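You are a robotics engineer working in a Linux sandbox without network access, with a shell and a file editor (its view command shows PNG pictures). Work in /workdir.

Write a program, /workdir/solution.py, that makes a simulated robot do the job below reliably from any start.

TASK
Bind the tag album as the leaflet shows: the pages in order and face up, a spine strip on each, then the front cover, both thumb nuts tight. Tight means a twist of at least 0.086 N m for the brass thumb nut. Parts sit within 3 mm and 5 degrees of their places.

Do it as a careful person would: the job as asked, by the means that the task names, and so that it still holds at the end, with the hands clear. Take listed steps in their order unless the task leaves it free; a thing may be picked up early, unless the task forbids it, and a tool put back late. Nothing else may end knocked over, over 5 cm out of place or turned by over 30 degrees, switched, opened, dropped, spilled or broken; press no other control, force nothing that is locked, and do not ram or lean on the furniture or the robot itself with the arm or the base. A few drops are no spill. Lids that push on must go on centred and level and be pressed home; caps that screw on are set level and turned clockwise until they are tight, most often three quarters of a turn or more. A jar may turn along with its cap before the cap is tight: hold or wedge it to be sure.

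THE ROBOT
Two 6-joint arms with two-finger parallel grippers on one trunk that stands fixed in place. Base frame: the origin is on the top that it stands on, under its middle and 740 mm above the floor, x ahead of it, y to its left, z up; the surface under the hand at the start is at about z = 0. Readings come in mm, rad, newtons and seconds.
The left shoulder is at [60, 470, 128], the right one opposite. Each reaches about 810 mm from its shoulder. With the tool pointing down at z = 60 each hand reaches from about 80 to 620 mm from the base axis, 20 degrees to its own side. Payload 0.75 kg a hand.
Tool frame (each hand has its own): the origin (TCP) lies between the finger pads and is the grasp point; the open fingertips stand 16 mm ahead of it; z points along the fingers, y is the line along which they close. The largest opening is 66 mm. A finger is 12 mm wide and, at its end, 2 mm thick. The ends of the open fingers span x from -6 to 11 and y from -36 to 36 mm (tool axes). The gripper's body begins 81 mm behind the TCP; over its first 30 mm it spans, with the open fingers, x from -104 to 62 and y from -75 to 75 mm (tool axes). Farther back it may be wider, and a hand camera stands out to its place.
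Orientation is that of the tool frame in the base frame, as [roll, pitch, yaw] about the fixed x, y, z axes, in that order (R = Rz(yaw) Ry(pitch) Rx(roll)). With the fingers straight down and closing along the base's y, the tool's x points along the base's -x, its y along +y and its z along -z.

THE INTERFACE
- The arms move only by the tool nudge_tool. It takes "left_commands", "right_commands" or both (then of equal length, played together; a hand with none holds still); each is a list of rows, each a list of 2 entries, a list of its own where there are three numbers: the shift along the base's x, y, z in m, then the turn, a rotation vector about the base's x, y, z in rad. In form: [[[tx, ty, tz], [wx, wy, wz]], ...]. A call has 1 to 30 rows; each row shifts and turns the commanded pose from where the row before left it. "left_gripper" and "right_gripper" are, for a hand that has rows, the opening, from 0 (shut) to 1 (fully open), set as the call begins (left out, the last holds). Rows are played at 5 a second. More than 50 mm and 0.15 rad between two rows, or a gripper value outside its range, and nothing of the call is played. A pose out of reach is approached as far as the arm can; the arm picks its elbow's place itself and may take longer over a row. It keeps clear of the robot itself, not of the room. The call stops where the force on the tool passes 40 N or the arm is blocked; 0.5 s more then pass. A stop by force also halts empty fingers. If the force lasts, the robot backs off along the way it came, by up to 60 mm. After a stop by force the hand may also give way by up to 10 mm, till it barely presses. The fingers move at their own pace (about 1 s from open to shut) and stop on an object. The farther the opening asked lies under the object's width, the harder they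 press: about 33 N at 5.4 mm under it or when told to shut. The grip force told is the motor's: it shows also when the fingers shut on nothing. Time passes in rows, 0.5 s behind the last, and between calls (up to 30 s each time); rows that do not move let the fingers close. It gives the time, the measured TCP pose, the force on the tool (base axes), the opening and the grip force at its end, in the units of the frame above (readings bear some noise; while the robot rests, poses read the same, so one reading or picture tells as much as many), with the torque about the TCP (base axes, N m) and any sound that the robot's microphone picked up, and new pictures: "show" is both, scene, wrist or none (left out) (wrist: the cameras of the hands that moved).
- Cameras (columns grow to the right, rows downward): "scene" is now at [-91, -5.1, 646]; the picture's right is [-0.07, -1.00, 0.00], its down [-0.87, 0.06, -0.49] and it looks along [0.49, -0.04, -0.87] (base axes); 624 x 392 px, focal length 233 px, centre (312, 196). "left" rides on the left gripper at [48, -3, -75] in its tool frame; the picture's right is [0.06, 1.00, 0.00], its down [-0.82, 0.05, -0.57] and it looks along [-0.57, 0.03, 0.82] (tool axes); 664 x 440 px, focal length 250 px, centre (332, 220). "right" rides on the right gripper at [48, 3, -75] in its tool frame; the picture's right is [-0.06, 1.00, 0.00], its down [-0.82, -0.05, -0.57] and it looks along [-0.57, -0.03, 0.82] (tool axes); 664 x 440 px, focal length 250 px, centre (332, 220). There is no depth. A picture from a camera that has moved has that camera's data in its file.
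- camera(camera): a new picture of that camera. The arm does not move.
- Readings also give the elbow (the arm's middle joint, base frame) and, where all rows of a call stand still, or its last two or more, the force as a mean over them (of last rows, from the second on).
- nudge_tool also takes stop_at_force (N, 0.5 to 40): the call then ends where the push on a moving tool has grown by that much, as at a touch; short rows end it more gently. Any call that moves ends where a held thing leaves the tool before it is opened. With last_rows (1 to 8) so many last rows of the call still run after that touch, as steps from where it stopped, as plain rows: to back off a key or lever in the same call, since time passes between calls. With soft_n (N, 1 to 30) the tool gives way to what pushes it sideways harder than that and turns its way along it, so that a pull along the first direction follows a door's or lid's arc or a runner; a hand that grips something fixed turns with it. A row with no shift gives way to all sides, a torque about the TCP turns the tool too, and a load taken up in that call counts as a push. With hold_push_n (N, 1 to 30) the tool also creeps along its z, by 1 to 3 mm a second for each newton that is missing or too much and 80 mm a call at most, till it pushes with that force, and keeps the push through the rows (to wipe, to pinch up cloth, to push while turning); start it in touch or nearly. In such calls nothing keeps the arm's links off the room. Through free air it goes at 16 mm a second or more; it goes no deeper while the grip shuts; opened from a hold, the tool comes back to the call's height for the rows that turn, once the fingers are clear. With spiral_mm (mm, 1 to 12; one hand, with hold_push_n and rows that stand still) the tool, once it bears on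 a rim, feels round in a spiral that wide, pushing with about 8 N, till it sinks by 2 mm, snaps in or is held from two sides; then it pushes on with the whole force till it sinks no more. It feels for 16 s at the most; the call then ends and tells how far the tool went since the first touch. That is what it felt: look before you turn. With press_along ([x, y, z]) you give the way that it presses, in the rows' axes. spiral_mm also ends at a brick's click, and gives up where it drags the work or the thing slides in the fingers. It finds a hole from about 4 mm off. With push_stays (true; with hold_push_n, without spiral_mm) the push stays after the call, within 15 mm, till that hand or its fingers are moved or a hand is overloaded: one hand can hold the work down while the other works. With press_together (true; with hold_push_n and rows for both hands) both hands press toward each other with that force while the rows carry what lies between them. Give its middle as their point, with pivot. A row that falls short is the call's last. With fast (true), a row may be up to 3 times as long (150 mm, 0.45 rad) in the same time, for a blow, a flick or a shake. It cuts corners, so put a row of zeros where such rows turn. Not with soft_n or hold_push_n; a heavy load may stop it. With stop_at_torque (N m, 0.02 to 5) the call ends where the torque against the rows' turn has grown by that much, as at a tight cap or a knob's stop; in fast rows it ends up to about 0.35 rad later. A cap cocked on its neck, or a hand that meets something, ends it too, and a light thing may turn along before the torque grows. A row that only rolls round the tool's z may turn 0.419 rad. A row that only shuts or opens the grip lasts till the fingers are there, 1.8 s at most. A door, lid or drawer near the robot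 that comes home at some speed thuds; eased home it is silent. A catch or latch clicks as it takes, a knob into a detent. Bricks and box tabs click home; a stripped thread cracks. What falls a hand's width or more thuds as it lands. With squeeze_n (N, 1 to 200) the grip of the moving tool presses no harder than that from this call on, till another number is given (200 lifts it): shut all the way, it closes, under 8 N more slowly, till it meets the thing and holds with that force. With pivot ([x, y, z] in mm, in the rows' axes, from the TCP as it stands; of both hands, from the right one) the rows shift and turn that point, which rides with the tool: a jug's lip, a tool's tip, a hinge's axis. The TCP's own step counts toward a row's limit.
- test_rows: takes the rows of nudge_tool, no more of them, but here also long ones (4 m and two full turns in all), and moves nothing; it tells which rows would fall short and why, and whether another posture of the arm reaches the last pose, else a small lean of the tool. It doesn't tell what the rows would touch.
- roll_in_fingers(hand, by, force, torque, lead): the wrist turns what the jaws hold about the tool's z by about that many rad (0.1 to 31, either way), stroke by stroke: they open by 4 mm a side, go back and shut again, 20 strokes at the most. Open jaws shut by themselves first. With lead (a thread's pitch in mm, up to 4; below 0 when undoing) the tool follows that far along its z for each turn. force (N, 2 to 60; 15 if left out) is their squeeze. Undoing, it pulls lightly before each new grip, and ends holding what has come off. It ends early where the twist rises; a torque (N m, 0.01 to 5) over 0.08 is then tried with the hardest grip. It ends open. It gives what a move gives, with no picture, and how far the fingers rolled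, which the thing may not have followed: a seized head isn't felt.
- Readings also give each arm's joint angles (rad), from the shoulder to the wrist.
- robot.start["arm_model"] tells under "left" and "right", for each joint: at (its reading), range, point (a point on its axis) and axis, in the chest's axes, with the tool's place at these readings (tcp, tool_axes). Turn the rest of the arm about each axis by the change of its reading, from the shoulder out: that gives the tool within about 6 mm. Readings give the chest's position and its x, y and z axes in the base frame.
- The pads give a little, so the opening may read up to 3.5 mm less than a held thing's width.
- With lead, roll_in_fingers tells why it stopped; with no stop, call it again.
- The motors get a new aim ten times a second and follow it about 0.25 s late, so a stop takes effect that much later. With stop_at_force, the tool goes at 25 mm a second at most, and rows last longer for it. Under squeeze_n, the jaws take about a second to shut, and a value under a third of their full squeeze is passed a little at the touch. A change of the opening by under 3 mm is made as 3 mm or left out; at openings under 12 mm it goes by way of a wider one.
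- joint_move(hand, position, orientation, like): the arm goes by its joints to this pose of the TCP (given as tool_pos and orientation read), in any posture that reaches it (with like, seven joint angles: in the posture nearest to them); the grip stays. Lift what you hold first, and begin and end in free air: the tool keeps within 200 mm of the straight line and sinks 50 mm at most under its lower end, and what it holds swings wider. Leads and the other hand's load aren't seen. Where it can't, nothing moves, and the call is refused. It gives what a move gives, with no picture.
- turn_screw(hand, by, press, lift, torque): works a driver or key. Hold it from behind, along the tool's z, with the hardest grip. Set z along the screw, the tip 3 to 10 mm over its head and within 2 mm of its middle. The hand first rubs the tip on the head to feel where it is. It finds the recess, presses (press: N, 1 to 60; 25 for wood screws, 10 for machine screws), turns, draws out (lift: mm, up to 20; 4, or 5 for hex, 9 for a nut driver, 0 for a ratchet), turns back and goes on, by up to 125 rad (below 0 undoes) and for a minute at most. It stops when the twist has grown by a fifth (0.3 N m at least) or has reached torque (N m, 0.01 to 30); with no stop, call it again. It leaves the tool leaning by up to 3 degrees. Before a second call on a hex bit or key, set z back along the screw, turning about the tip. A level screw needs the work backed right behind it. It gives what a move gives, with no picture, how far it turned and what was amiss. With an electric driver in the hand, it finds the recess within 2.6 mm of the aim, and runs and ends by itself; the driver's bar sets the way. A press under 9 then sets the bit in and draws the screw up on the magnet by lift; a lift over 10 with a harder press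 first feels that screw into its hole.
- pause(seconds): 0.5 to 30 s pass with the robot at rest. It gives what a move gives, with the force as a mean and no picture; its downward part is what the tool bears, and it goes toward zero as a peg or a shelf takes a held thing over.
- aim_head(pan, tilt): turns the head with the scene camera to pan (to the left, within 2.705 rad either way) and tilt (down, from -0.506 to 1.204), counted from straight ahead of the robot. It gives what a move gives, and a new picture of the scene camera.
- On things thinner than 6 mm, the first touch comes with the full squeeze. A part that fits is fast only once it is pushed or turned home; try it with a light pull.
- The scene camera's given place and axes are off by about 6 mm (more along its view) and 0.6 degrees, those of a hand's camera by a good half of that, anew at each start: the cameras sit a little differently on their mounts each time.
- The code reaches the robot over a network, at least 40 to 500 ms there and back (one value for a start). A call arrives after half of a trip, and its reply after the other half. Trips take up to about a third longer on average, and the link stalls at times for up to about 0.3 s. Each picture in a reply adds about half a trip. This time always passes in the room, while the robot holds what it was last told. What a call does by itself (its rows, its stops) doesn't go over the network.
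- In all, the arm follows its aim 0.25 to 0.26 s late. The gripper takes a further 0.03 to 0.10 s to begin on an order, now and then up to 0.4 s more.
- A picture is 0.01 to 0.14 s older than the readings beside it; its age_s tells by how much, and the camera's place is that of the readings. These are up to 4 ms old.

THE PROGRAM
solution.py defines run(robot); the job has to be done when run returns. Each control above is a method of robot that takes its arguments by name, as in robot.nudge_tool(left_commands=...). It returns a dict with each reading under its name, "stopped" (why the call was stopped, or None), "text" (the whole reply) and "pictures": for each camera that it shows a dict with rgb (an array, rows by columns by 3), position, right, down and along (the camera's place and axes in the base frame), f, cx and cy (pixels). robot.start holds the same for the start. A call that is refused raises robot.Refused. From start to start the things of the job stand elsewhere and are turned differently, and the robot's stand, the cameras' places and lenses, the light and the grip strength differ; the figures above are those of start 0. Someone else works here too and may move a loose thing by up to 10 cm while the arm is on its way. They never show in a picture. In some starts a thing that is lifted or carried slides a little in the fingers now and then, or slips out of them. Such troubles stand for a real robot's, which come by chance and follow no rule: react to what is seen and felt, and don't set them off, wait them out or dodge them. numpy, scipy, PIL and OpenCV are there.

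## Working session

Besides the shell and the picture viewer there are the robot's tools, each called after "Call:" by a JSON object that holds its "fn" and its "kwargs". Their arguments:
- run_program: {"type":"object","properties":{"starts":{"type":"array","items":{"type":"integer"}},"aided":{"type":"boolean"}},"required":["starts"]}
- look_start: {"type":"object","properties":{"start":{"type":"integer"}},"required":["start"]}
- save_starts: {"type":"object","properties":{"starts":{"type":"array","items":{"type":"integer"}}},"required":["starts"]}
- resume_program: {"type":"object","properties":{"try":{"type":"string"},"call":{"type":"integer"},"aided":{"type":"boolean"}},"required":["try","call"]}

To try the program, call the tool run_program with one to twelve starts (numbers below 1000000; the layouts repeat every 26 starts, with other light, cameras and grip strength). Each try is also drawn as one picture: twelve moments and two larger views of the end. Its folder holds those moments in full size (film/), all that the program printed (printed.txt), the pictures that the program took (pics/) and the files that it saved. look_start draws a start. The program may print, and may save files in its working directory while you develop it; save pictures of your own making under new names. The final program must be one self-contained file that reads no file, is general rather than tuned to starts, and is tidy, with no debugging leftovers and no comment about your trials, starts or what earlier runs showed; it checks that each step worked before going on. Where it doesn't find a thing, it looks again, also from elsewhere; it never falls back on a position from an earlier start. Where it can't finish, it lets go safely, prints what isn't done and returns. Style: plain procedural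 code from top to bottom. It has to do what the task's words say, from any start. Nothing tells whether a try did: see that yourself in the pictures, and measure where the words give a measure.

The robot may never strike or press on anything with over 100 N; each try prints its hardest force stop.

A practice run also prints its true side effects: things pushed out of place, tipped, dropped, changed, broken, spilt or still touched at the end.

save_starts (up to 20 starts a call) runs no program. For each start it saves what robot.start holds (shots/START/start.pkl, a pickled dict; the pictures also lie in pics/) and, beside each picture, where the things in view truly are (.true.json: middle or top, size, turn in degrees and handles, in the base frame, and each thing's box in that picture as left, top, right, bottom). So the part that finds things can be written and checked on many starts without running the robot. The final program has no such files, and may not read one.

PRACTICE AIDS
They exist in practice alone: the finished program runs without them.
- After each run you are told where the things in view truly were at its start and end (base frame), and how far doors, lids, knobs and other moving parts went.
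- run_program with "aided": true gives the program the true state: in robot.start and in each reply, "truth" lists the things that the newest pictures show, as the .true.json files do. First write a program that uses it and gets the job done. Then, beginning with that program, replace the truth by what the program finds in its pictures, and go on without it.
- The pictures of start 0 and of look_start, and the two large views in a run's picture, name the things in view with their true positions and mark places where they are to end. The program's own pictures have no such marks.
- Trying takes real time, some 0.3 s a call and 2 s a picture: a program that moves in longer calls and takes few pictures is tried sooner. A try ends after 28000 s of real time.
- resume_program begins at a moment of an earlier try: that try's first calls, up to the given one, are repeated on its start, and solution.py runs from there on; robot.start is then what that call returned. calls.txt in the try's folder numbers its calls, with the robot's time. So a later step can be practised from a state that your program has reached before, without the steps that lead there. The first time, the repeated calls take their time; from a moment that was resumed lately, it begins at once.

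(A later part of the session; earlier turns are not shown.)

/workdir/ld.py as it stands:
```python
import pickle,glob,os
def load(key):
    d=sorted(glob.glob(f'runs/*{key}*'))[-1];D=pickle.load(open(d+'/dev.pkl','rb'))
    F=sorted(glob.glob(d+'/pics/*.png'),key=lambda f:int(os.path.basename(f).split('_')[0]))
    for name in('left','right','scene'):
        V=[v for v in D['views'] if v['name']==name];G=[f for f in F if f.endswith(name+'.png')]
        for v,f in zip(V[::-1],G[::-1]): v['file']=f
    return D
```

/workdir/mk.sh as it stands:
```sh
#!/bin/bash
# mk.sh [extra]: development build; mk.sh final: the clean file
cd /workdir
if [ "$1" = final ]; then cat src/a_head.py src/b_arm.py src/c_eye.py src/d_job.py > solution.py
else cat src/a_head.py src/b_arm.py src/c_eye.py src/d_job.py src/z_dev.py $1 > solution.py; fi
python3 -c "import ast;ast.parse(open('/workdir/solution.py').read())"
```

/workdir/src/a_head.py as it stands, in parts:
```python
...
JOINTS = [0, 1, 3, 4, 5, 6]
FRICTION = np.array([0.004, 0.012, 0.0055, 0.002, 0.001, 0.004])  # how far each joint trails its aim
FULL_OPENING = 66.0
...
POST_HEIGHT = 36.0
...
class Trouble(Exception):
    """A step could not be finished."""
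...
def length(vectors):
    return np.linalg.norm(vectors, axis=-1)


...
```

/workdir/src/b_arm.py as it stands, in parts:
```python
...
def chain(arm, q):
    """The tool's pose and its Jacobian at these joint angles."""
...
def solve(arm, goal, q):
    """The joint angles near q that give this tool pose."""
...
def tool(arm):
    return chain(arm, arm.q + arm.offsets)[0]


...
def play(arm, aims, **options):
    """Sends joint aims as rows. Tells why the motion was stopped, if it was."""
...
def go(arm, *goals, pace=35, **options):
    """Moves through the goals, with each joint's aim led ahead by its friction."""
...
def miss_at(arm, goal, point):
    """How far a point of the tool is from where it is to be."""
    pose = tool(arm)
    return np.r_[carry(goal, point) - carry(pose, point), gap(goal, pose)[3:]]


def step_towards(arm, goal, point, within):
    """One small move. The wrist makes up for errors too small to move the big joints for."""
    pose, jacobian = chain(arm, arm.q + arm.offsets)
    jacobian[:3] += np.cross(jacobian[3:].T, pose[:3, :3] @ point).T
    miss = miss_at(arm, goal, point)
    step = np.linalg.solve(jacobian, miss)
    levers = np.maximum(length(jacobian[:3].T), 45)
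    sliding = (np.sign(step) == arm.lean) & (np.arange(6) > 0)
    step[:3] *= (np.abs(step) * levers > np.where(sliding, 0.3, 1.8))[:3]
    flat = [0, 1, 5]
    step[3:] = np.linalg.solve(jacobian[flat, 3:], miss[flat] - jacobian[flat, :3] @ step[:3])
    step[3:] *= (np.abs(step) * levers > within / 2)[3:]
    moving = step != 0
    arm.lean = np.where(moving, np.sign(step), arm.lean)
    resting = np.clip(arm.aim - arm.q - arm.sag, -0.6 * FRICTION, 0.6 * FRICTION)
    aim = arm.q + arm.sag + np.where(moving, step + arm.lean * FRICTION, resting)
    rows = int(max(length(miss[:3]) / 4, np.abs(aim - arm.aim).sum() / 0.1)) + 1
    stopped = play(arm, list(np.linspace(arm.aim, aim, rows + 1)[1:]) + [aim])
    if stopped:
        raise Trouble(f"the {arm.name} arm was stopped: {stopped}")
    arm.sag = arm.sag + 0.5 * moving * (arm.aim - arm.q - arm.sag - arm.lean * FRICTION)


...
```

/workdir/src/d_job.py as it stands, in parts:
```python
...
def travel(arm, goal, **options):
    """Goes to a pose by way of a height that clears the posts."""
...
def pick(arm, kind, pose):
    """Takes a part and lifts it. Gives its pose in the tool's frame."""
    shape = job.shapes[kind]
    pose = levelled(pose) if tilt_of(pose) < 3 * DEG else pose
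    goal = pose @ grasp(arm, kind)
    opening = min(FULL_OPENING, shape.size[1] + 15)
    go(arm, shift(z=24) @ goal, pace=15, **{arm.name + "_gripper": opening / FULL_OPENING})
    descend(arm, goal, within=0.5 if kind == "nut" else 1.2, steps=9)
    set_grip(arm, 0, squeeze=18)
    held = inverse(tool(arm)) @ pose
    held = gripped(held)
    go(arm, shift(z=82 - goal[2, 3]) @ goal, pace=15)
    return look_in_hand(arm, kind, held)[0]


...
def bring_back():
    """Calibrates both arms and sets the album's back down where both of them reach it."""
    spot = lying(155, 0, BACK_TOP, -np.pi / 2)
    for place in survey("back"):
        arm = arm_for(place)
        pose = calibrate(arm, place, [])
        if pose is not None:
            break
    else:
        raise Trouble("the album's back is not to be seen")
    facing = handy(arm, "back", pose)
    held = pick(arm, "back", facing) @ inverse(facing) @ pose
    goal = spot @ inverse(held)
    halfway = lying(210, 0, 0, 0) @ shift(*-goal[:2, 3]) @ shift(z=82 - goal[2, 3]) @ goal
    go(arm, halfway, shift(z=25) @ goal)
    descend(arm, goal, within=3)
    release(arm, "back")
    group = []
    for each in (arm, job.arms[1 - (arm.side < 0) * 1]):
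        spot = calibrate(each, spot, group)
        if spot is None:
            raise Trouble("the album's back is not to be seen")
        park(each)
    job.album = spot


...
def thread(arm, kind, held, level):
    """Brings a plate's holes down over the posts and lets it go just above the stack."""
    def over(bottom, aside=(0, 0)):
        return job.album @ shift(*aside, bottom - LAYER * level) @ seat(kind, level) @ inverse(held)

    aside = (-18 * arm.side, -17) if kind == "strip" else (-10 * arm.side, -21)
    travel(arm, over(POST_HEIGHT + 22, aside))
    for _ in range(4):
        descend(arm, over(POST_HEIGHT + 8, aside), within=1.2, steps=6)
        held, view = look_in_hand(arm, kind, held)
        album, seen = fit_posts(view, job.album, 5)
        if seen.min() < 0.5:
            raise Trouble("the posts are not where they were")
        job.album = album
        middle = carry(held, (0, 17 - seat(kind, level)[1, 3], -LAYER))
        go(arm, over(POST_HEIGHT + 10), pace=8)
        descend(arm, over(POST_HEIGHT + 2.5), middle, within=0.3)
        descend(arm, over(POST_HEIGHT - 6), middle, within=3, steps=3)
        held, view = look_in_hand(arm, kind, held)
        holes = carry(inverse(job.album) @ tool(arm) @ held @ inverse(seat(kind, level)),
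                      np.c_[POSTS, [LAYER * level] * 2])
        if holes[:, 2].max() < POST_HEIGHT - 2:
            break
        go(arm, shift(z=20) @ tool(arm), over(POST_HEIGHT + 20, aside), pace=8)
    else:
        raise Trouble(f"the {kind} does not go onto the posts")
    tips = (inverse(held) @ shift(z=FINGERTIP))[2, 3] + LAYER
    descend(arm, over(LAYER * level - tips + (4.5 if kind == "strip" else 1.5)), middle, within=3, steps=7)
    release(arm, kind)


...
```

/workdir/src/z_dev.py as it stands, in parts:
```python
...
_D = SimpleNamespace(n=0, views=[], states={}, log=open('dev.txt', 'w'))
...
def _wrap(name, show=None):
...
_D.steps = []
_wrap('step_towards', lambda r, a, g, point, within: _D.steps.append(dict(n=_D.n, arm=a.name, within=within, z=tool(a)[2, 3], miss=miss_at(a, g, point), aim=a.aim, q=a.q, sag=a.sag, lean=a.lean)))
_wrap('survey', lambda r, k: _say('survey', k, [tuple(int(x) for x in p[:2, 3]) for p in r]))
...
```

Call:
{"fn": "run_program", "kwargs": {"starts": [3]}}

```text
start 3: the program ran to its end; ended at 241 s after 123 calls; force stops 0; side effects: spine strip is still touched; picture: runs/013_start3/film.png
truly, at the start (base frame, mm): album back with two posts middle [347.0, -69.0, 23.0], turned 34.0 degrees; black spine strip middle [281.0, -448.0, 16.0], turned -90.0 degrees; teal tag page middle [388.0, 90.0, 17.0], turned -90.0 degrees; black spine strip middle [323.0, -448.0, 16.0], turned -90.0 degrees; cream tag page middle [302.0, 250.0, 17.0], turned -90.0 degrees; black spine strip middle [365.0, -448.0, 16.0], turned -90.0 degrees; red tag page middle [388.0, 250.0, 17.0], turned -90.0 degrees; black spine strip middle [407.0, -448.0, 16.0], turned -90.0 degrees; blue tag page middle [302.0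, 90.0, 17.0], turned -90.0 degrees; album front cover middle [386.0, -288.0, 16.0], turned -90.0 degrees; brass thumb nut middle [295.0, -256.0, 13.0], turned -90.0 degrees; brass thumb nut middle [296.0, -320.0, 13.0], turned -90.0 degrees; tag page board middle [345.0, 170.0, 7.0], turned -90.0 degrees; tag album leaflet middle [602.0, -108.0, 133.0], turned -99.0 degrees; album parts board middle [344.0, -368.0, 7.0], turned -90.0 degrees
truly, at the end (base frame, mm): album back with two posts middle [148.0, 0.0, 23.0], turned -90.0 degrees; black spine strip middle [148.0, -19.0, 56.0], turned -90.0 degrees; teal tag page middle [148.0, 0.0, 12.0], turned -89.0 degrees; black spine strip middle [323.0, -448.0, 16.0], turned -90.0 degrees; cream tag page middle [302.0, 250.0, 17.0], turned -90.0 degrees; black spine strip middle [365.0, -448.0, 16.0], turned -90.0 degrees; red tag page middle [388.0, 250.0, 17.0], turned -90.0 degrees; black spine strip middle [407.0, -448.0, 16.0], turned -90.0 degrees; blue tag page middle [302.0, 90.0, 17.0], turned -90.0 degrees; album front cover middle [386.0, -288.0, 16.0], turned -90.0 degrees; brass thumb nut middle [295.0, -256.0, 13.0], turned -90.0 degrees; brass thumb nut middle [296.0, -320.0, 13.0], turned -90.0 degrees; rumpled yellow t-shirt middle [290.0, 474.0, 28.0], its own corners (two of the hem, then the upper outer ends) [[227.0, 492.0, 2.0], [256.0, 405.0, 2.0], [286.0, 378.0, 1.0], [246.0, 556.0, 1.0]], the middle of its top edge [389.0, 453.0, 2.0], 20% lying open; tag page board middle [345.0, 170.0, 7.0], turned -90.0 degrees; pad of kraft card middle [645.0, 470.0, 9.0], turned -83.0 degrees; album parts board middle [344.0, -368.0, 7.0], turned -90.0 degrees
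teal page: off by [-0.2  0.6 -1. ] mm, [ 0.1 -0.2  0.4] degrees, fit 0.95
 in thread
    raise Trouble("the posts are not where they were")
<run_path>.Trouble: the posts are not where they were
```

```bash
cd /workdir && grep -v "fit \(teal\|red\|black\|cream\|blue\|brown\)" $(ls -d runs/* | tail -1)/dev.txt | grep -v "descend True z [126][^0]" | cut -c1-130 | head -130
```

```text
[1] aim_head {'pan': 0, 'tilt': 1.0} None 
[7] mount left (48.0 -3.7 -79.0 | -35.12 0.01 86.47) [ 0.08 -0.13  5.13]
[10] mount right (45.6 -0.1 -74.9 | -35.10 -0.18 93.33) [ 0.06 -0.11  5.28]
[11] == bring_back []
[12] survey back [(332, -68), (377, -287)]
[15]   posts [1.15 1.17] [ 0.52  0.71 -2.1 ] -0.52
[15]   measure back [(350.8 -77.7 7.5 | -1.48 2.34 33.01) 0.98]
[15]   offsets [ 0.    0.    0.    0.    0.    0.   -0.14 -0.01 -0.5   0.52 -2.19  0.01]
[17]   posts [0.96 1.43] [ 0.19  0.2  -0.9 ] 0.27
[17]   measure back [(359.4 -64.1 9.5 | -0.30 -1.58 32.94) 0.82]
[17]   offsets [ 0.    0.    0.    0.    0.    0.   -0.29 -0.52  0.48  0.86 -1.84 -0.7 ]
[19]   posts [1.14 1.51] [0.32 0.12 0.  ] -0.11
[19]   measure back [(353.8 -69.3 10.5 | -0.35 -0.98 33.37) 0.99]
[19]   offsets [ 0.    0.    0.    0.    0.    0.   -0.47  0.6  -1.29  1.22 -0.69 -1.8 ]
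[21]   posts [1.3  1.17] [ 0.61 -0.26  0.3 ] -0.41
[21]   measure back [(354.4 -69.0 6.5 | -0.33 1.56 34.14) 1.00]
[21]   offsets [ 0.    0.    0.    0.    0.    0.   -0.54  0.   -0.37  1.25 -1.2  -1.53]
[23]   posts [0.91 1.23] [-0.8 -0.4 -0.3] -0.06
[23]   measure back [(354.5 -68.9 8.9 | -0.98 0.61 34.11) 0.95]
[23]   offsets [ 0.    0.    0.    0.    0.    0.   -0.58  0.09 -0.55  1.32 -1.32 -1.65]
[31]   held back (2.1 0.1 8.9 | -179.87 0.84 -0.03) opening 53.4 grip 16.0
[41]   posts [1.22 1.45] [ 0.3 -0.4  0. ] -0.12
[41]   measure back [(156.6 -2.2 11.4 | -0.31 -0.40 -90.16) 0.99]
[41]   offsets [ 0.    0.    0.    0.    0.    0.   -0.62  0.06 -0.46  1.29 -1.37 -1.6 ]
[43]   posts [1.32 1.44] [-0.27 -0.34  0.9 ] -0.17
[43]   measure back [(156.7 -2.4 10.3 | -0.02 0.32 -90.16) 0.97]
[43]   offsets [ 0.    0.    0.    0.    0.    0.   -0.7  -0.05 -0.21  1.35 -1.31 -1.54]
[45]   posts [1.36 1.4 ] [ 1.49 -0.42  0.9 ] 0.30
[45]   measure back [(156.8 -3.0 9.9 | -0.26 -0.87 -90.34) 0.95]
[45]   offsets [ 0.    0.    0.    0.    0.    0.   -0.69  0.08 -0.39  1.3  -1.43 -1.9 ]
[47]   posts [1.38 1.51] [ 0.28 -0.59 -0.3 ] 0.05
[47]   measure back [(157.8 -2.9 11.4 | -0.48 -0.62 -90.07) 0.97]
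[47]   offsets [ 0.    0.    0.    0.    0.    0.   -0.77  0.01 -0.24  1.36 -1.55 -1.95]
[49]   posts [1.32 1.44] [-0.02 -0.3   0.3 ] -0.23
[49]   measure back [(157.3 -2.8 9.8 | -0.28 0.10 -89.98) 0.99]
[49]   offsets [ 0.    0.    0.    0.    0.    0.   -0.77 -0.   -0.19  1.36 -1.54 -1.95]
[53]   posts [0.82 0.13] [ 1.41  2.19 -0.3 ] 0.50
[53]   posts [1.27 1.51] [-1.08 -0.22 -2.1 ] 0.18
[53]   measure back [(153.7 -3.9 6.9 | 1.35 0.51 -86.56) 0.96]
[53]   offsets [-1.05 -0.61  0.62  1.41 -0.16 -4.03 -0.09 -0.01 -0.17  1.36 -1.54 -1.96]
[55]   posts [0.76 0.64] [-0.5  -3.32 -2.4 ] 1.50
[55]   posts [1.49 1.34] [ 0.4  -0.12  0.  ] 0.01
[55]   measure back [(151.4 -1.4 8.7 | 0.41 -0.70 -89.37) 0.99]
[55]   offsets [-0.96 -0.3   0.09  1.6   0.47 -3.69  0.16 -0.01 -0.18  1.36 -1.54 -1.96]
[57]   posts [1.77 1.34] [ 0.32 -0.67  0.9 ] -0.20
[57]   measure back [(150.2 -0.6 8.1 | -0.34 -0.52 -89.20) 0.98]
[57]   offsets [-1.04  0.25 -0.85  1.33  1.11 -3.98 -0.13 -0.02 -0.16  1.36 -1.54 -1.95]
[59]   posts [0.66 0.05] [-2.18  1.62 -0.9 ] 0.12
[59]   posts [1.85 1.87] [-2.16 -0.37  1.8 ] 0.29
[59]   measure back [(151.9 -2.1 11.8 | 0.17 1.87 -89.42) 1.00]
[59]   offsets [-1.04  0.03 -0.45  1.33  0.79 -3.95 -0.1   0.01 -0.21  1.36 -1.54 -1.94]
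[61]   posts [1.94 1.57] [ 0.06 -0.02  0.6 ] -0.03
[61]   measure back [(151.9 -1.8 8.7 | 0.32 0.06 -89.29) 0.97]
[61]   offsets [-1.06  0.03 -0.47  1.38  0.81 -3.99 -0.09  0.01 -0.21  1.36 -1.54 -1.94]
[63] == bind [teal page 0]
[64] survey teal page [(374, 85)]
[66]   measure teal page [(391.8 92.8 19.0 | 0.35 -0.01 -89.31) 0.98]
[68]   measure teal page [(391.6 92.9 18.6 | 0.53 -0.05 -89.27) 0.99]
[75]   held teal page (2.4 -0.0 9.4 | -179.56 0.14 -179.98) opening 53.1 grip 16.0
[80]   held teal page (2.4 -0.0 9.5 | -179.56 0.16 -180.00) opening 53.1 grip 15.9
[80]   posts [1.52 1.3 ] [-0.09 -0.11  0.6 ] -0.05
[95]   descend False z 60.4 [-0.11  1.42 -3.99] [ 0.07  0.1  -0.13] F [-0.9, 2.5, -1.8]
[97]   descend True z 51.9 [-0.67 -0.43 -0.99] [ 0.06  0.23 -0.12] F [0.3, -1.1, 1.9]
[98]   held teal page (2.3 -0.0 9.5 | -179.64 0.12 -179.99) opening 53.1 grip 15.3
[105]   posts [1.79 1.15] [-1.23  0.04  0.3 ] 0.17
[105] == bind [strip 1]
[108] survey strip [(269, -440), (353, -440), (392, -440), (311, -440), (113, -392), (143, -452)]
[110]   measure strip [(287.4 -447.8 15.1 | -2.86 -0.36 91.06) 0.91]
[112]   measure strip [(287.2 -447.9 16.0 | -1.09 0.64 90.88) 0.90]
[120]   held strip (2.6 0.0 11.3 | -179.89 -0.16 0.12) opening 15.4 grip 15.8
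[123]   held strip (3.0 0.1 10.7 | -179.33 0.22 0.10) opening 15.0 grip 15.9
[123]   posts [0.49 1.54] [-0.04 -0.34  0.6 ] -0.22
[123] thread TROUBLE the posts are not where they were
[123] bind TROUBLE the posts are not where they were
[123] Traceback (most recent call last):
  File "solution.py", line 951, in run
    try: (globals().get('_experiment') or _run)(_Robot(robot))
         ~~~~~~~~~~~~~~~~~~~~~~~~~~~~~~~~~~~~~~^^^^^^^^^^^^^^^
  File "solution.py", line 878, in run
    bind(kind, level)
    ~~~~^^^^^^^^^^^^^
  File "solution.py", line 916, in g
    try: r = f(*a, **o)
             ~^^^^^^^^^
  File "solution.py", line 859, in bind
    thread(arm, kind, pick(arm, kind, pose), level)
    ~~~~~~^^^^^^^^^^^^^^^^^^^^^^^^^^^^^^^^^^^^^^^^^
  File "solution.py", line 916, in g
    try: r = f(*a, **o)
             ~^^^^^^^^^
  File "solution.py", line 826, in thread
    raise Trouble("the posts are not where they were")
<run_path>.Trouble: the posts are not where they were
```

```bash
cd /workdir && cat > st.py <<'EOF'
import sys,numpy as np
from ld import load
np.set_printoptions(precision=1,suppress=True,linewidth=200,sign=' ',floatmode='fixed')
D=load(sys.argv[1]);a,b=int(sys.argv[2]),int(sys.argv[3]);q0=None
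for s in D['steps']:
    if a<=s['n']<=b:
        if q0 is None:q0=s['q']
        print(s['n'],'z %.1f'%s['z'],s['miss'][:3],'aim',(s['aim']-q0)*1e3,'q',(s['q']-q0)*1e3,''.join('-0+'[int(x)+1] for x in s['lean']))
EOF
python3 st.py 013_ 77 103; python3 sh.py 013_ 123 2 1 180,60,480,360
```

```text
77 z 72.7 [ 0.2  0.8 -1.9] aim [  7.2  13.2   8.2  -6.9 -29.3  16.3] q [ 0.0  0.0  0.0  0.0  0.0  0.0] ++++-+
78 z 68.1 [ 0.4 -0.3 -0.3] aim [  7.2  18.0  14.0  -7.0 -37.5  16.3] q [ 0.2  3.9  9.5 -0.4 -9.4  0.4] ++++-+
79 z 65.6 [ 0.5 -0.7  0.6] aim [  7.2  20.9  12.9  -7.4 -41.2  16.3] q [  0.5   8.7  10.2  -0.8 -10.0   0.8] ++++-+
82 z 61.0 [-0.3 -0.6  1.5] aim [-34.8  57.2 -47.2 -22.0 -26.0 -15.7] q [-36.1  53.5 -48.9 -13.0  -1.4 -41.7] -++--+
83 z 61.0 [ 0.1 -0.6 -0.7] aim [-34.8  65.2 -59.1 -16.7 -25.7 -13.6] q [-35.8  54.4 -50.5 -12.1   0.5 -35.7] -+-+++
84 z 61.0 [-0.0 -0.6 -0.7] aim [-34.8  66.9 -60.8 -18.0 -25.3 -14.6] q [-36.0  54.9 -51.2 -12.1   0.8 -33.9] -+-+++
85 z 61.9 [-0.4 -0.1 -1.6] aim [-34.8  68.4 -62.2 -18.0 -26.0 -14.6] q [-36.7  54.3 -53.6 -11.8   1.6 -34.7] -+-+++
86 z 61.9 [-0.4  0.6 -1.6] aim [-34.8  70.2 -59.8 -14.8 -27.8 -14.6] q [-36.6  54.0 -53.0 -11.4  -2.5 -32.7] -+-+-+
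87 z 61.2 [-0.4  0.5 -0.9] aim [-34.8  72.1 -62.4 -14.1 -23.5 -23.2] q [-36.6  55.8 -53.6 -11.6  -1.7 -32.6] -+-++-
88 z 58.7 [-0.2 -1.0  1.6] aim [-34.8  73.1 -60.0 -13.3 -22.5 -25.7] q [-36.7  64.7 -60.0 -11.4  11.8 -35.1] -+-++-
89 z 60.7 [-0.0  1.6 -0.4] aim [-34.8  45.6 -51.6 -12.3 -29.5 -22.8] q [-36.3  58.3 -56.0  -9.2  -3.6 -35.1] --++--
90 z 60.6 [-0.5  0.5 -0.3] aim [-34.8  50.6 -50.7 -17.4 -25.2 -22.8] q [-36.6  58.5 -56.1 -11.9   1.0 -35.6] --+-+-
91 z 60.7 [ 0.4  0.0 -0.4] aim [-34.8  45.4 -49.6 -12.0 -25.7 -22.8] q [-36.4  59.2 -57.6  -8.2   6.3 -35.8] --+++-
92 z 60.9 [ 0.4 -0.1 -0.6] aim [-34.8  44.7 -47.8 -17.3 -26.9 -22.8] q [-36.5  58.6 -57.4  -8.2   6.6 -35.8] --+---
93 z 61.1 [ 0.3 -0.1 -0.8] aim [-34.8  44.3 -46.2 -18.2 -29.5 -22.8] q [-36.7  58.5 -57.8  -8.2   7.2 -36.0] --+---
94 z 59.6 [ 0.5 -0.2  0.7] aim [-34.8  44.0 -44.3 -18.8 -32.5 -22.8] q [-36.6  55.5 -47.5  -7.5  -6.2 -36.0] --+---
95 z 64.3 [-0.1  1.4 -4.0] aim [-34.8  47.7 -58.6 -20.0 -25.8 -22.8] q [-36.3  57.1 -66.8  -9.8  13.3 -35.3] ----+-
96 z 55.2 [-0.5 -0.7  1.0] aim [-34.8  73.7 -34.4 -19.1 -45.5 -22.8] q [-36.9  60.7 -40.7 -12.1 -16.6 -35.5] -++---
97 z 52.8 [-0.7 -0.4  0.2] aim [-34.8  78.7 -34.4 -19.1 -47.3 -22.8] q [-37.2  64.8 -39.1 -12.1 -22.3 -35.7] -++---
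99 z 39.9 [-0.8 -1.5  0.6] aim [-34.8  93.9 -14.0 -19.3 -85.4 -22.8] q [-37.8  77.7 -15.4 -12.4 -58.9 -35.5] -++---
100 z 31.0 [-0.6 -1.3  0.4] aim [ -34.8  108.2   -7.1  -19.4 -106.2  -22.8] q [-37.2  90.5  -5.4 -12.6 -81.6 -34.3] -++---
101 z 25.8 [-0.7 -1.7  2.5] aim [ -34.8  114.4   -7.1  -19.6 -117.7  -21.9] q [-37.5 101.5  -5.8 -12.5 -85.2 -34.6] -++---
```

View /workdir/pics/m.png

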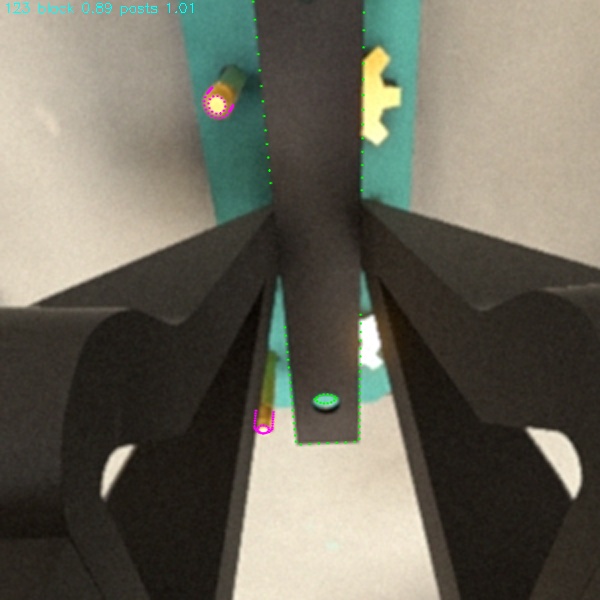

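```bash
cd /workdir && python3 - <<'EOF'
s=open('src/b_arm.py').read()
a=s.index('def step_towards')
s=s[:a]+'''def step_down(arm, miss, point, drop, within):
    """One step of a descent. The wrist makes up for errors too small to move the big joints for."""
    pose, jacobian = chain(arm, arm.q + arm.offsets)
    jacobian[:3] += np.cross(jacobian[3:].T, pose[:3, :3] @ point).T
    levers = np.maximum(length(jacobian[:3].T), 45)
    fix = np.linalg.solve(jacobian, miss * (1, 1, 0, 1, 1, 1))
    large = np.abs(fix) * levers > 2.5
    fix[:3] *= (large[0], large[1:3].any(), large[1:3].any())
    flat = [0, 1, 5]
    fix[3:] = np.linalg.solve(jacobian[flat, 3:], miss[flat] - jacobian[flat, :3] @ fix[:3])
    fix[[3, 5]] *= (np.abs(fix) * levers > 0.7 * within)[[3, 5]]
    step = 0.6 * fix + np.linalg.solve(jacobian, (0, 0, -drop, 0, 0, 0))
    lean = np.where(np.abs(step) * levers > 0.15, np.sign(step), arm.lean)
    aim = arm.aim + step + (lean - arm.lean) * FRICTION
    arm.lean = lean
    rows = int(max(drop / 4, np.abs(aim - arm.aim).sum() / 0.1)) + 1
    stopped = play(arm, list(np.linspace(arm.aim, aim, rows + 1)[1:]) + [aim])
    if stopped:
        raise Trouble(f"the {arm.name} arm was stopped: {stopped}")


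def descend(arm, goal, point=(0, 0, 0), within=1.0, gate=7.0):
    """Comes steadily down on the goal, lined up from the gate's height on. Tells whether it got there."""
    waits, owed = 0, 0.0
    while owed < 9:
        miss = miss_at(arm, goal, point)
        height = -miss[2]
        if height < 0.7:
            return True
        drop = np.clip(0.7 * (height - gate), min(2.2, height + 0.3), 12)
        if max(length(miss[:2]), abs(miss[5]) * 45) > within and abs(height - gate) < 2.5 and waits < 7:
            drop, waits = 0.3, waits + 1
        step_down(arm, miss, point, drop, within)
        owed = max(0, owed + drop - height - miss_at(arm, goal, point)[2])
    return False


def set_grip(arm, opening, squeeze=200):
    play(arm, [arm.aim] * 7, squeeze_n=squeeze, **{arm.name + "_gripper": min(1.0, opening / FULL_OPENING)})
'''
open('src/b_arm.py','w').write(s)
s=open('src/a_head.py').read()
s=s.replace("[0.004, 0.012, 0.0055, 0.002, 0.001, 0.004]","[0.004, 0.012, 0.005, 0.0025, 0.0, 0.005]")
open('src/a_head.py','w').write(s)
s=open('src/d_job.py').read()
s=s.replace('within=0.5 if kind == "nut" else 1.2, steps=9)','within=0.5 if kind == "nut" else 1.2)')
s=s.replace('(-18 * arm.side, -17) if kind == "strip" else (-10 * arm.side, -21)','(-18 * arm.side, -15) if kind == "strip" else (-10 * arm.side, -22)')
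s=s.replace("travel(arm, over(POST_HEIGHT + 22, aside))","travel(arm, over(POST_HEIGHT + 26, aside))")
s=s.replace("descend(arm, over(POST_HEIGHT + 8, aside), within=1.2, steps=6)","descend(arm, over(POST_HEIGHT + 12, aside), within=1.5, gate=3)")
s=s.replace('''        go(arm, over(POST_HEIGHT + 10), pace=8)
        descend(arm, over(POST_HEIGHT + 2.5), middle, within=0.3)
        descend(arm, over(POST_HEIGHT - 6), middle, within=3, steps=3)
''','''        go(arm, over(POST_HEIGHT + 14), pace=8)
        descend(arm, over(POST_HEIGHT - 4.5), middle, within=0.5, gate=10)
''')
s=s.replace("over(POST_HEIGHT + 20, aside), pace=8)","over(POST_HEIGHT + 22, aside), pace=8)")
s=s.replace("middle, within=3, steps=7)","middle, within=2, gate=0)")
s=s.replace("if seen.min() < 0.5:","if seen.min() < 0.3 or seen.max() < 0.7:")
s=s.replace("descend(arm, goal, within=3)","descend(arm, goal, within=3, gate=0)")
open('src/d_job.py','w').write(s)
s=open('src/z_dev.py').read()
s=s.replace("_wrap('step_towards', lambda r, a, g, point, within: _D.steps.append(dict(n=_D.n, arm=a.name, within=within, z=tool(a)[2, 3], miss=miss_at(a, g, point),","_wrap('step_down', lambda r, a, miss, point, drop, within: _D.steps.append(dict(n=_D.n, arm=a.name, within=within, drop=drop, z=tool(a)[2, 3], miss=miss,")
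open('src/z_dev.py','w').write(s)
EOF
./mk.sh
```

```text
(no output)
```

Call:
{"fn": "run_program", "kwargs": {"starts": [3]}}

```text
start 3: the program ran to its end; ended at 731 s after 456 calls; force stops 0; side effects: none; picture: runs/014_start3/film.png
truly, at the start (base frame, mm): album back with two posts middle [347.0, -69.0, 23.0], turned 34.0 degrees; black spine strip middle [281.0, -448.0, 16.0], turned -90.0 degrees; teal tag page middle [388.0, 90.0, 17.0], turned -90.0 degrees; black spine strip middle [323.0, -448.0, 16.0], turned -90.0 degrees; cream tag page middle [302.0, 250.0, 17.0], turned -90.0 degrees; black spine strip middle [365.0, -448.0, 16.0], turned -90.0 degrees; red tag page middle [388.0, 250.0, 17.0], turned -90.0 degrees; black spine strip middle [407.0, -448.0, 16.0], turned -90.0 degrees; blue tag page middle [302.0, 90.0, 17.0], turned -90.0 degrees; album front cover middle [386.0, -288.0, 16.0], turned -90.0 degrees; brass thumb nut middle [295.0, -256.0, 13.0], turned -90.0 degrees; brass thumb nut middle [296.0, -320.0, 13.0], turned -90.0 degrees; tag page board middle [345.0, 170.0, 7.0], turned -90.0 degrees; tag album leaflet middle [602.0, -108.0, 133.0], turned -99.0 degrees; album parts board middle [344.0, -368.0, 7.0], turned -90.0 degrees
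truly, at the end (base frame, mm): album back with two posts middle [149.0, -6.0, 23.0], turned -91.0 degrees; teal tag page middle [149.0, -6.0, 12.0], turned -90.0 degrees; cream tag page middle [149.0, -6.0, 18.0], turned -90.0 degrees; red tag page middle [149.0, -6.0, 24.0], turned -90.0 degrees; black spine strip middle [166.0, -7.0, 36.0], turned -90.0 degrees; blue tag page middle [149.0, -5.0, 30.0], turned -91.0 degrees; album front cover middle [149.0, -6.0, 39.0], turned -91.0 degrees; brass thumb nut middle [295.0, -256.0, 13.0], turned -90.0 degrees; brass thumb nut middle [296.0, -320.0, 13.0], turned -90.0 degrees; rumpled yellow t-shirt middle [290.0, 474.0, 28.0], its own corners (two of the hem, then the upper outer ends) [[227.0, 492.0, 2.0], [256.0, 405.0, 2.0], [286.0, 378.0, 1.0], [246.0, 556.0, 1.0]], the middle of its top edge [389.0, 453.0, 2.0], 20% lying open; album parts board middle [344.0, -368.0, 7.0], turned -90.0 degrees; napkin middle [300.0, -653.0, 20.0], its own corners [[291.0, -565.0, 1.0], [278.0, -635.0, 6.0], [290.0, -757.0, 1.0], [381.0, -593.0, 1.0]], 24% lying open; tag page board middle [345.0, 170.0, 7.0], turned -90.0 degrees; red ribbon reel middle [625.0, -550.0, 12.0], turned -90.0 degrees; pad of kraft card middle [645.0, 470.0, 9.0], turned -83.0 degrees
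teal page: off by [-0.3 -0.2  3.2] mm, [ 0.3 -0.2  0.6] degrees, fit 0.93
strip: off by [-0.6  0.1 -1.1] mm, [-0.8  0.1  0.6] degrees, fit 0.86
cream page: off by [-0.2 -0.   3.2] mm, [ 0.4 -0.   0.3] degrees, fit 0.94
strip: off by [-1.4 -0.1  7.2] mm, [-0.9 -4.6 -0.4] degrees, fit 0.83
red page: off by [-0.3  0.  -0.5] mm, [ 0.1 -0.1  0.7] degrees, fit 0.92
strip: off by [-0.4  0.7 -1.5] mm, [ 0.7  0.7 -0.3] degrees, fit 0.87
blue page: off by [-0.5  0.1 -1.2] mm, [ 0.1 -0.3 -0.3] degrees, fit 0.95
strip: off by [0.3 0.3 5.9] mm, [-0.8  0.   0.9] degrees, fit 0.76
cover: off by [-1.3  0.   3.1] mm, [ 1.5 -4.  -0.1] degrees, fit 0.82
```

```bash
cd /workdir; cat > ins.py <<'EOF'
import sys,numpy as np
from ld import load
for key in sys.argv[1:]:
    D=load(key);line='';last=0
    for s in D['steps']:
        if s['within']!=.5: continue
        if s['n']!=last+1: print(line);line='%d %s:'%(s['n'],s['arm'][0])
        last=s['n'];m=s['miss'];line+=' %.0f(%.1f,%.1f,%.1f)'%(-m[2]-4.5,m[0],m[1],m[5]*42)
    print(line)
EOF
python3 ins.py $(ls runs | tail -1);  grep "posts\|TROUBLE\|False\|SOUND" $(ls -d runs/* | tail -1)/dev.txt | tail -n +16 | cut -c1-130 | head -40
```

```text
97 l: 15(0.0,0.7,0.3) 10(0.0,1.9,0.2) 5(-0.1,-0.4,0.2) 3(-1.3,-0.7,0.3) 1(-1.2,-0.2,0.3) -1(0.7,0.3,0.3) -3(-0.3,-0.9,-0.1)
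138 r: 13(1.6,1.1,-0.3) 8(0.5,0.0,-0.3) 8(0.2,0.0,-0.2) 6(-0.1,-0.4,-0.3) 4(0.0,-0.7,-0.3) 4(-0.5,-0.8,-0.3) 3(-0.7,0.0,-0.3) 2(-0.4,-0.0,-0.2) 2(-0.5,-0.6,-0.1) -1(1.0,0.1,-0.2) -3(-0.2,0.8,-0.3)
178 l: 13(1.8,0.1,0.4) 9(-0.0,0.6,-0.0) 7(-0.2,0.4,-0.1) 6(-0.1,-0.3,-0.1) 5(-0.4,0.4,-0.1) 4(-0.5,0.1,-0.1) 1(-0.4,-0.4,-0.1) 0(-0.5,-0.2,-0.2) -3(-0.3,-0.1,-0.3)
219 r: 14(2.6,0.2,0.2) 9(0.3,-0.8,-0.3) 6(0.3,-1.1,-0.3) 4(-0.8,1.7,-0.4) 3(1.3,0.3,-0.2) 2(-1.6,-0.4,-0.4) 1(0.2,-1.6,-0.2) -1(-0.6,-0.5,-0.3) -3(-0.6,0.1,-0.3)
262 l: 15(1.8,2.5,-0.1) 6(1.6,-0.5,0.3) 6(0.4,-1.1,0.0) 5(-0.6,-0.2,-0.0) 5(-0.5,-0.3,-0.0) 5(-0.5,-0.6,-0.0) 4(1.4,0.7,-0.2) 4(-0.3,0.3,-0.1) 4(-0.6,0.9,-0.1) 4(-0.6,0.5,-0.1) 2(-0.5,-0.4,-0.1) 0(-0.4,-0.9,-0.2) -3(0.6,0.1,-0.4)
306 r: 12(3.3,-0.4,-0.1) 10(-0.7,-1.8,-0.2) 8(-0.5,-0.8,-0.2) 5(-0.4,0.3,-0.2) 3(-0.3,0.4,-0.2) 3(-0.3,0.6,-0.2) 1(-0.4,0.7,-0.1) 0(-0.6,-0.2,-0.1) -2(-0.5,0.2,-0.1) -3(0.5,-0.7,0.1)
350 l: 16(3.6,0.8,0.1) 9(0.7,1.4,0.1) 7(-0.4,0.8,0.1) 4(-0.3,-0.5,0.1) 4(-0.3,-0.2,0.1) 3(-0.3,0.0,0.1) 2(-0.4,-0.8,0.1) -0(-0.3,-0.8,0.1) -2(-0.3,-0.0,0.0)
389 r: 14(1.6,-1.6,-0.4) 11(-0.2,-1.8,-0.2) 6(-0.4,0.5,-0.2) 5(-0.2,0.5,-0.1) 5(-0.3,0.3,-0.1) 3(-0.5,-0.5,-0.1) 3(-0.5,-0.3,-0.1) 2(-0.7,-0.0,-0.1) -1(1.3,0.1,-0.0) -2(0.8,-0.4,-0.0)
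432 r: 13(1.5,-0.7,-0.1) 7(0.4,-0.3,0.1) 7(-0.6,-0.2,0.1) 7(-0.7,0.0,0.1) 6(-0.7,-0.1,0.1) 3(1.1,2.4,0.1) 3(0.3,-0.4,0.1) 3(-0.7,-0.8,0.1) 3(-0.3,-0.8,0.1) 3(-0.5,-1.0,0.1) 2(-0.2,0.4,0.1) 1(0.1,0.2,0.2) -2(-0.4,-0.4,0.2) -4(-0.5,-0.4,0.2)
[65]   posts [0.75 0.07] [-2.04  2.2   0.3 ] 0.37
[65]   posts [1.86 1.74] [-1.17 -0.14  1.2 ] 0.02
[67]   posts [1.93 1.17] [ 0.19 -0.04 -0.3 ] -0.12
[95]   posts [1.63 1.37] [-0.16 -0.14 -0.3 ] -0.19
[111]   posts [1.72 1.32] [-0.7  -0.31 -2.7 ] 0.13
[136]   posts [0.93 1.54] [-0.01 -0.27  1.2 ] -0.44
[155]   posts [1.32 1.58] [ 1.17  0.6  -0.3 ] 0.45
[176]   posts [1.65 1.51] [-1.03 -0.01  0.3 ] 0.22
[194]   posts [1.17 1.56] [-1.38  0.15 -3.3 ] 0.13
[217]   posts [1.05 1.51] [ 1.45 -0.54  1.2 ] 0.15
[236]   posts [1.38 1.59] [-0.14  0.19  0.  ] 0.08
[260]   posts [1.84 1.9 ] [-1.12  0.14  0.3 ] 0.09
[281]   posts [1.76 1.25] [-0.69  1.54  0.3 ] 0.73
[304]   posts [0.66 1.52] [ 0.73 -0.45  0.9 ] -0.48
[322]   posts [1.63 1.6 ] [-0.13  0.31  0.6 ] 0.09
[348]   posts [1.78 1.29] [-0.74  0.51 -0.3 ] -0.05
[365]   posts [1.78 1.59] [ 0.04 -0.22  1.5 ] 0.34
[387]   posts [1.01 1.57] [ 1.13 -1.1   1.8 ] 0.44
[404]   posts [1.85 1.71] [-0.13  1.    0.  ] -0.73
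[430]   posts [1.73 1.68] [-0.3  -0.26  1.8 ] -0.32
[454]   posts [1.4  1.69] [ 0.07  0.15 -0.3 ] 0.32
```

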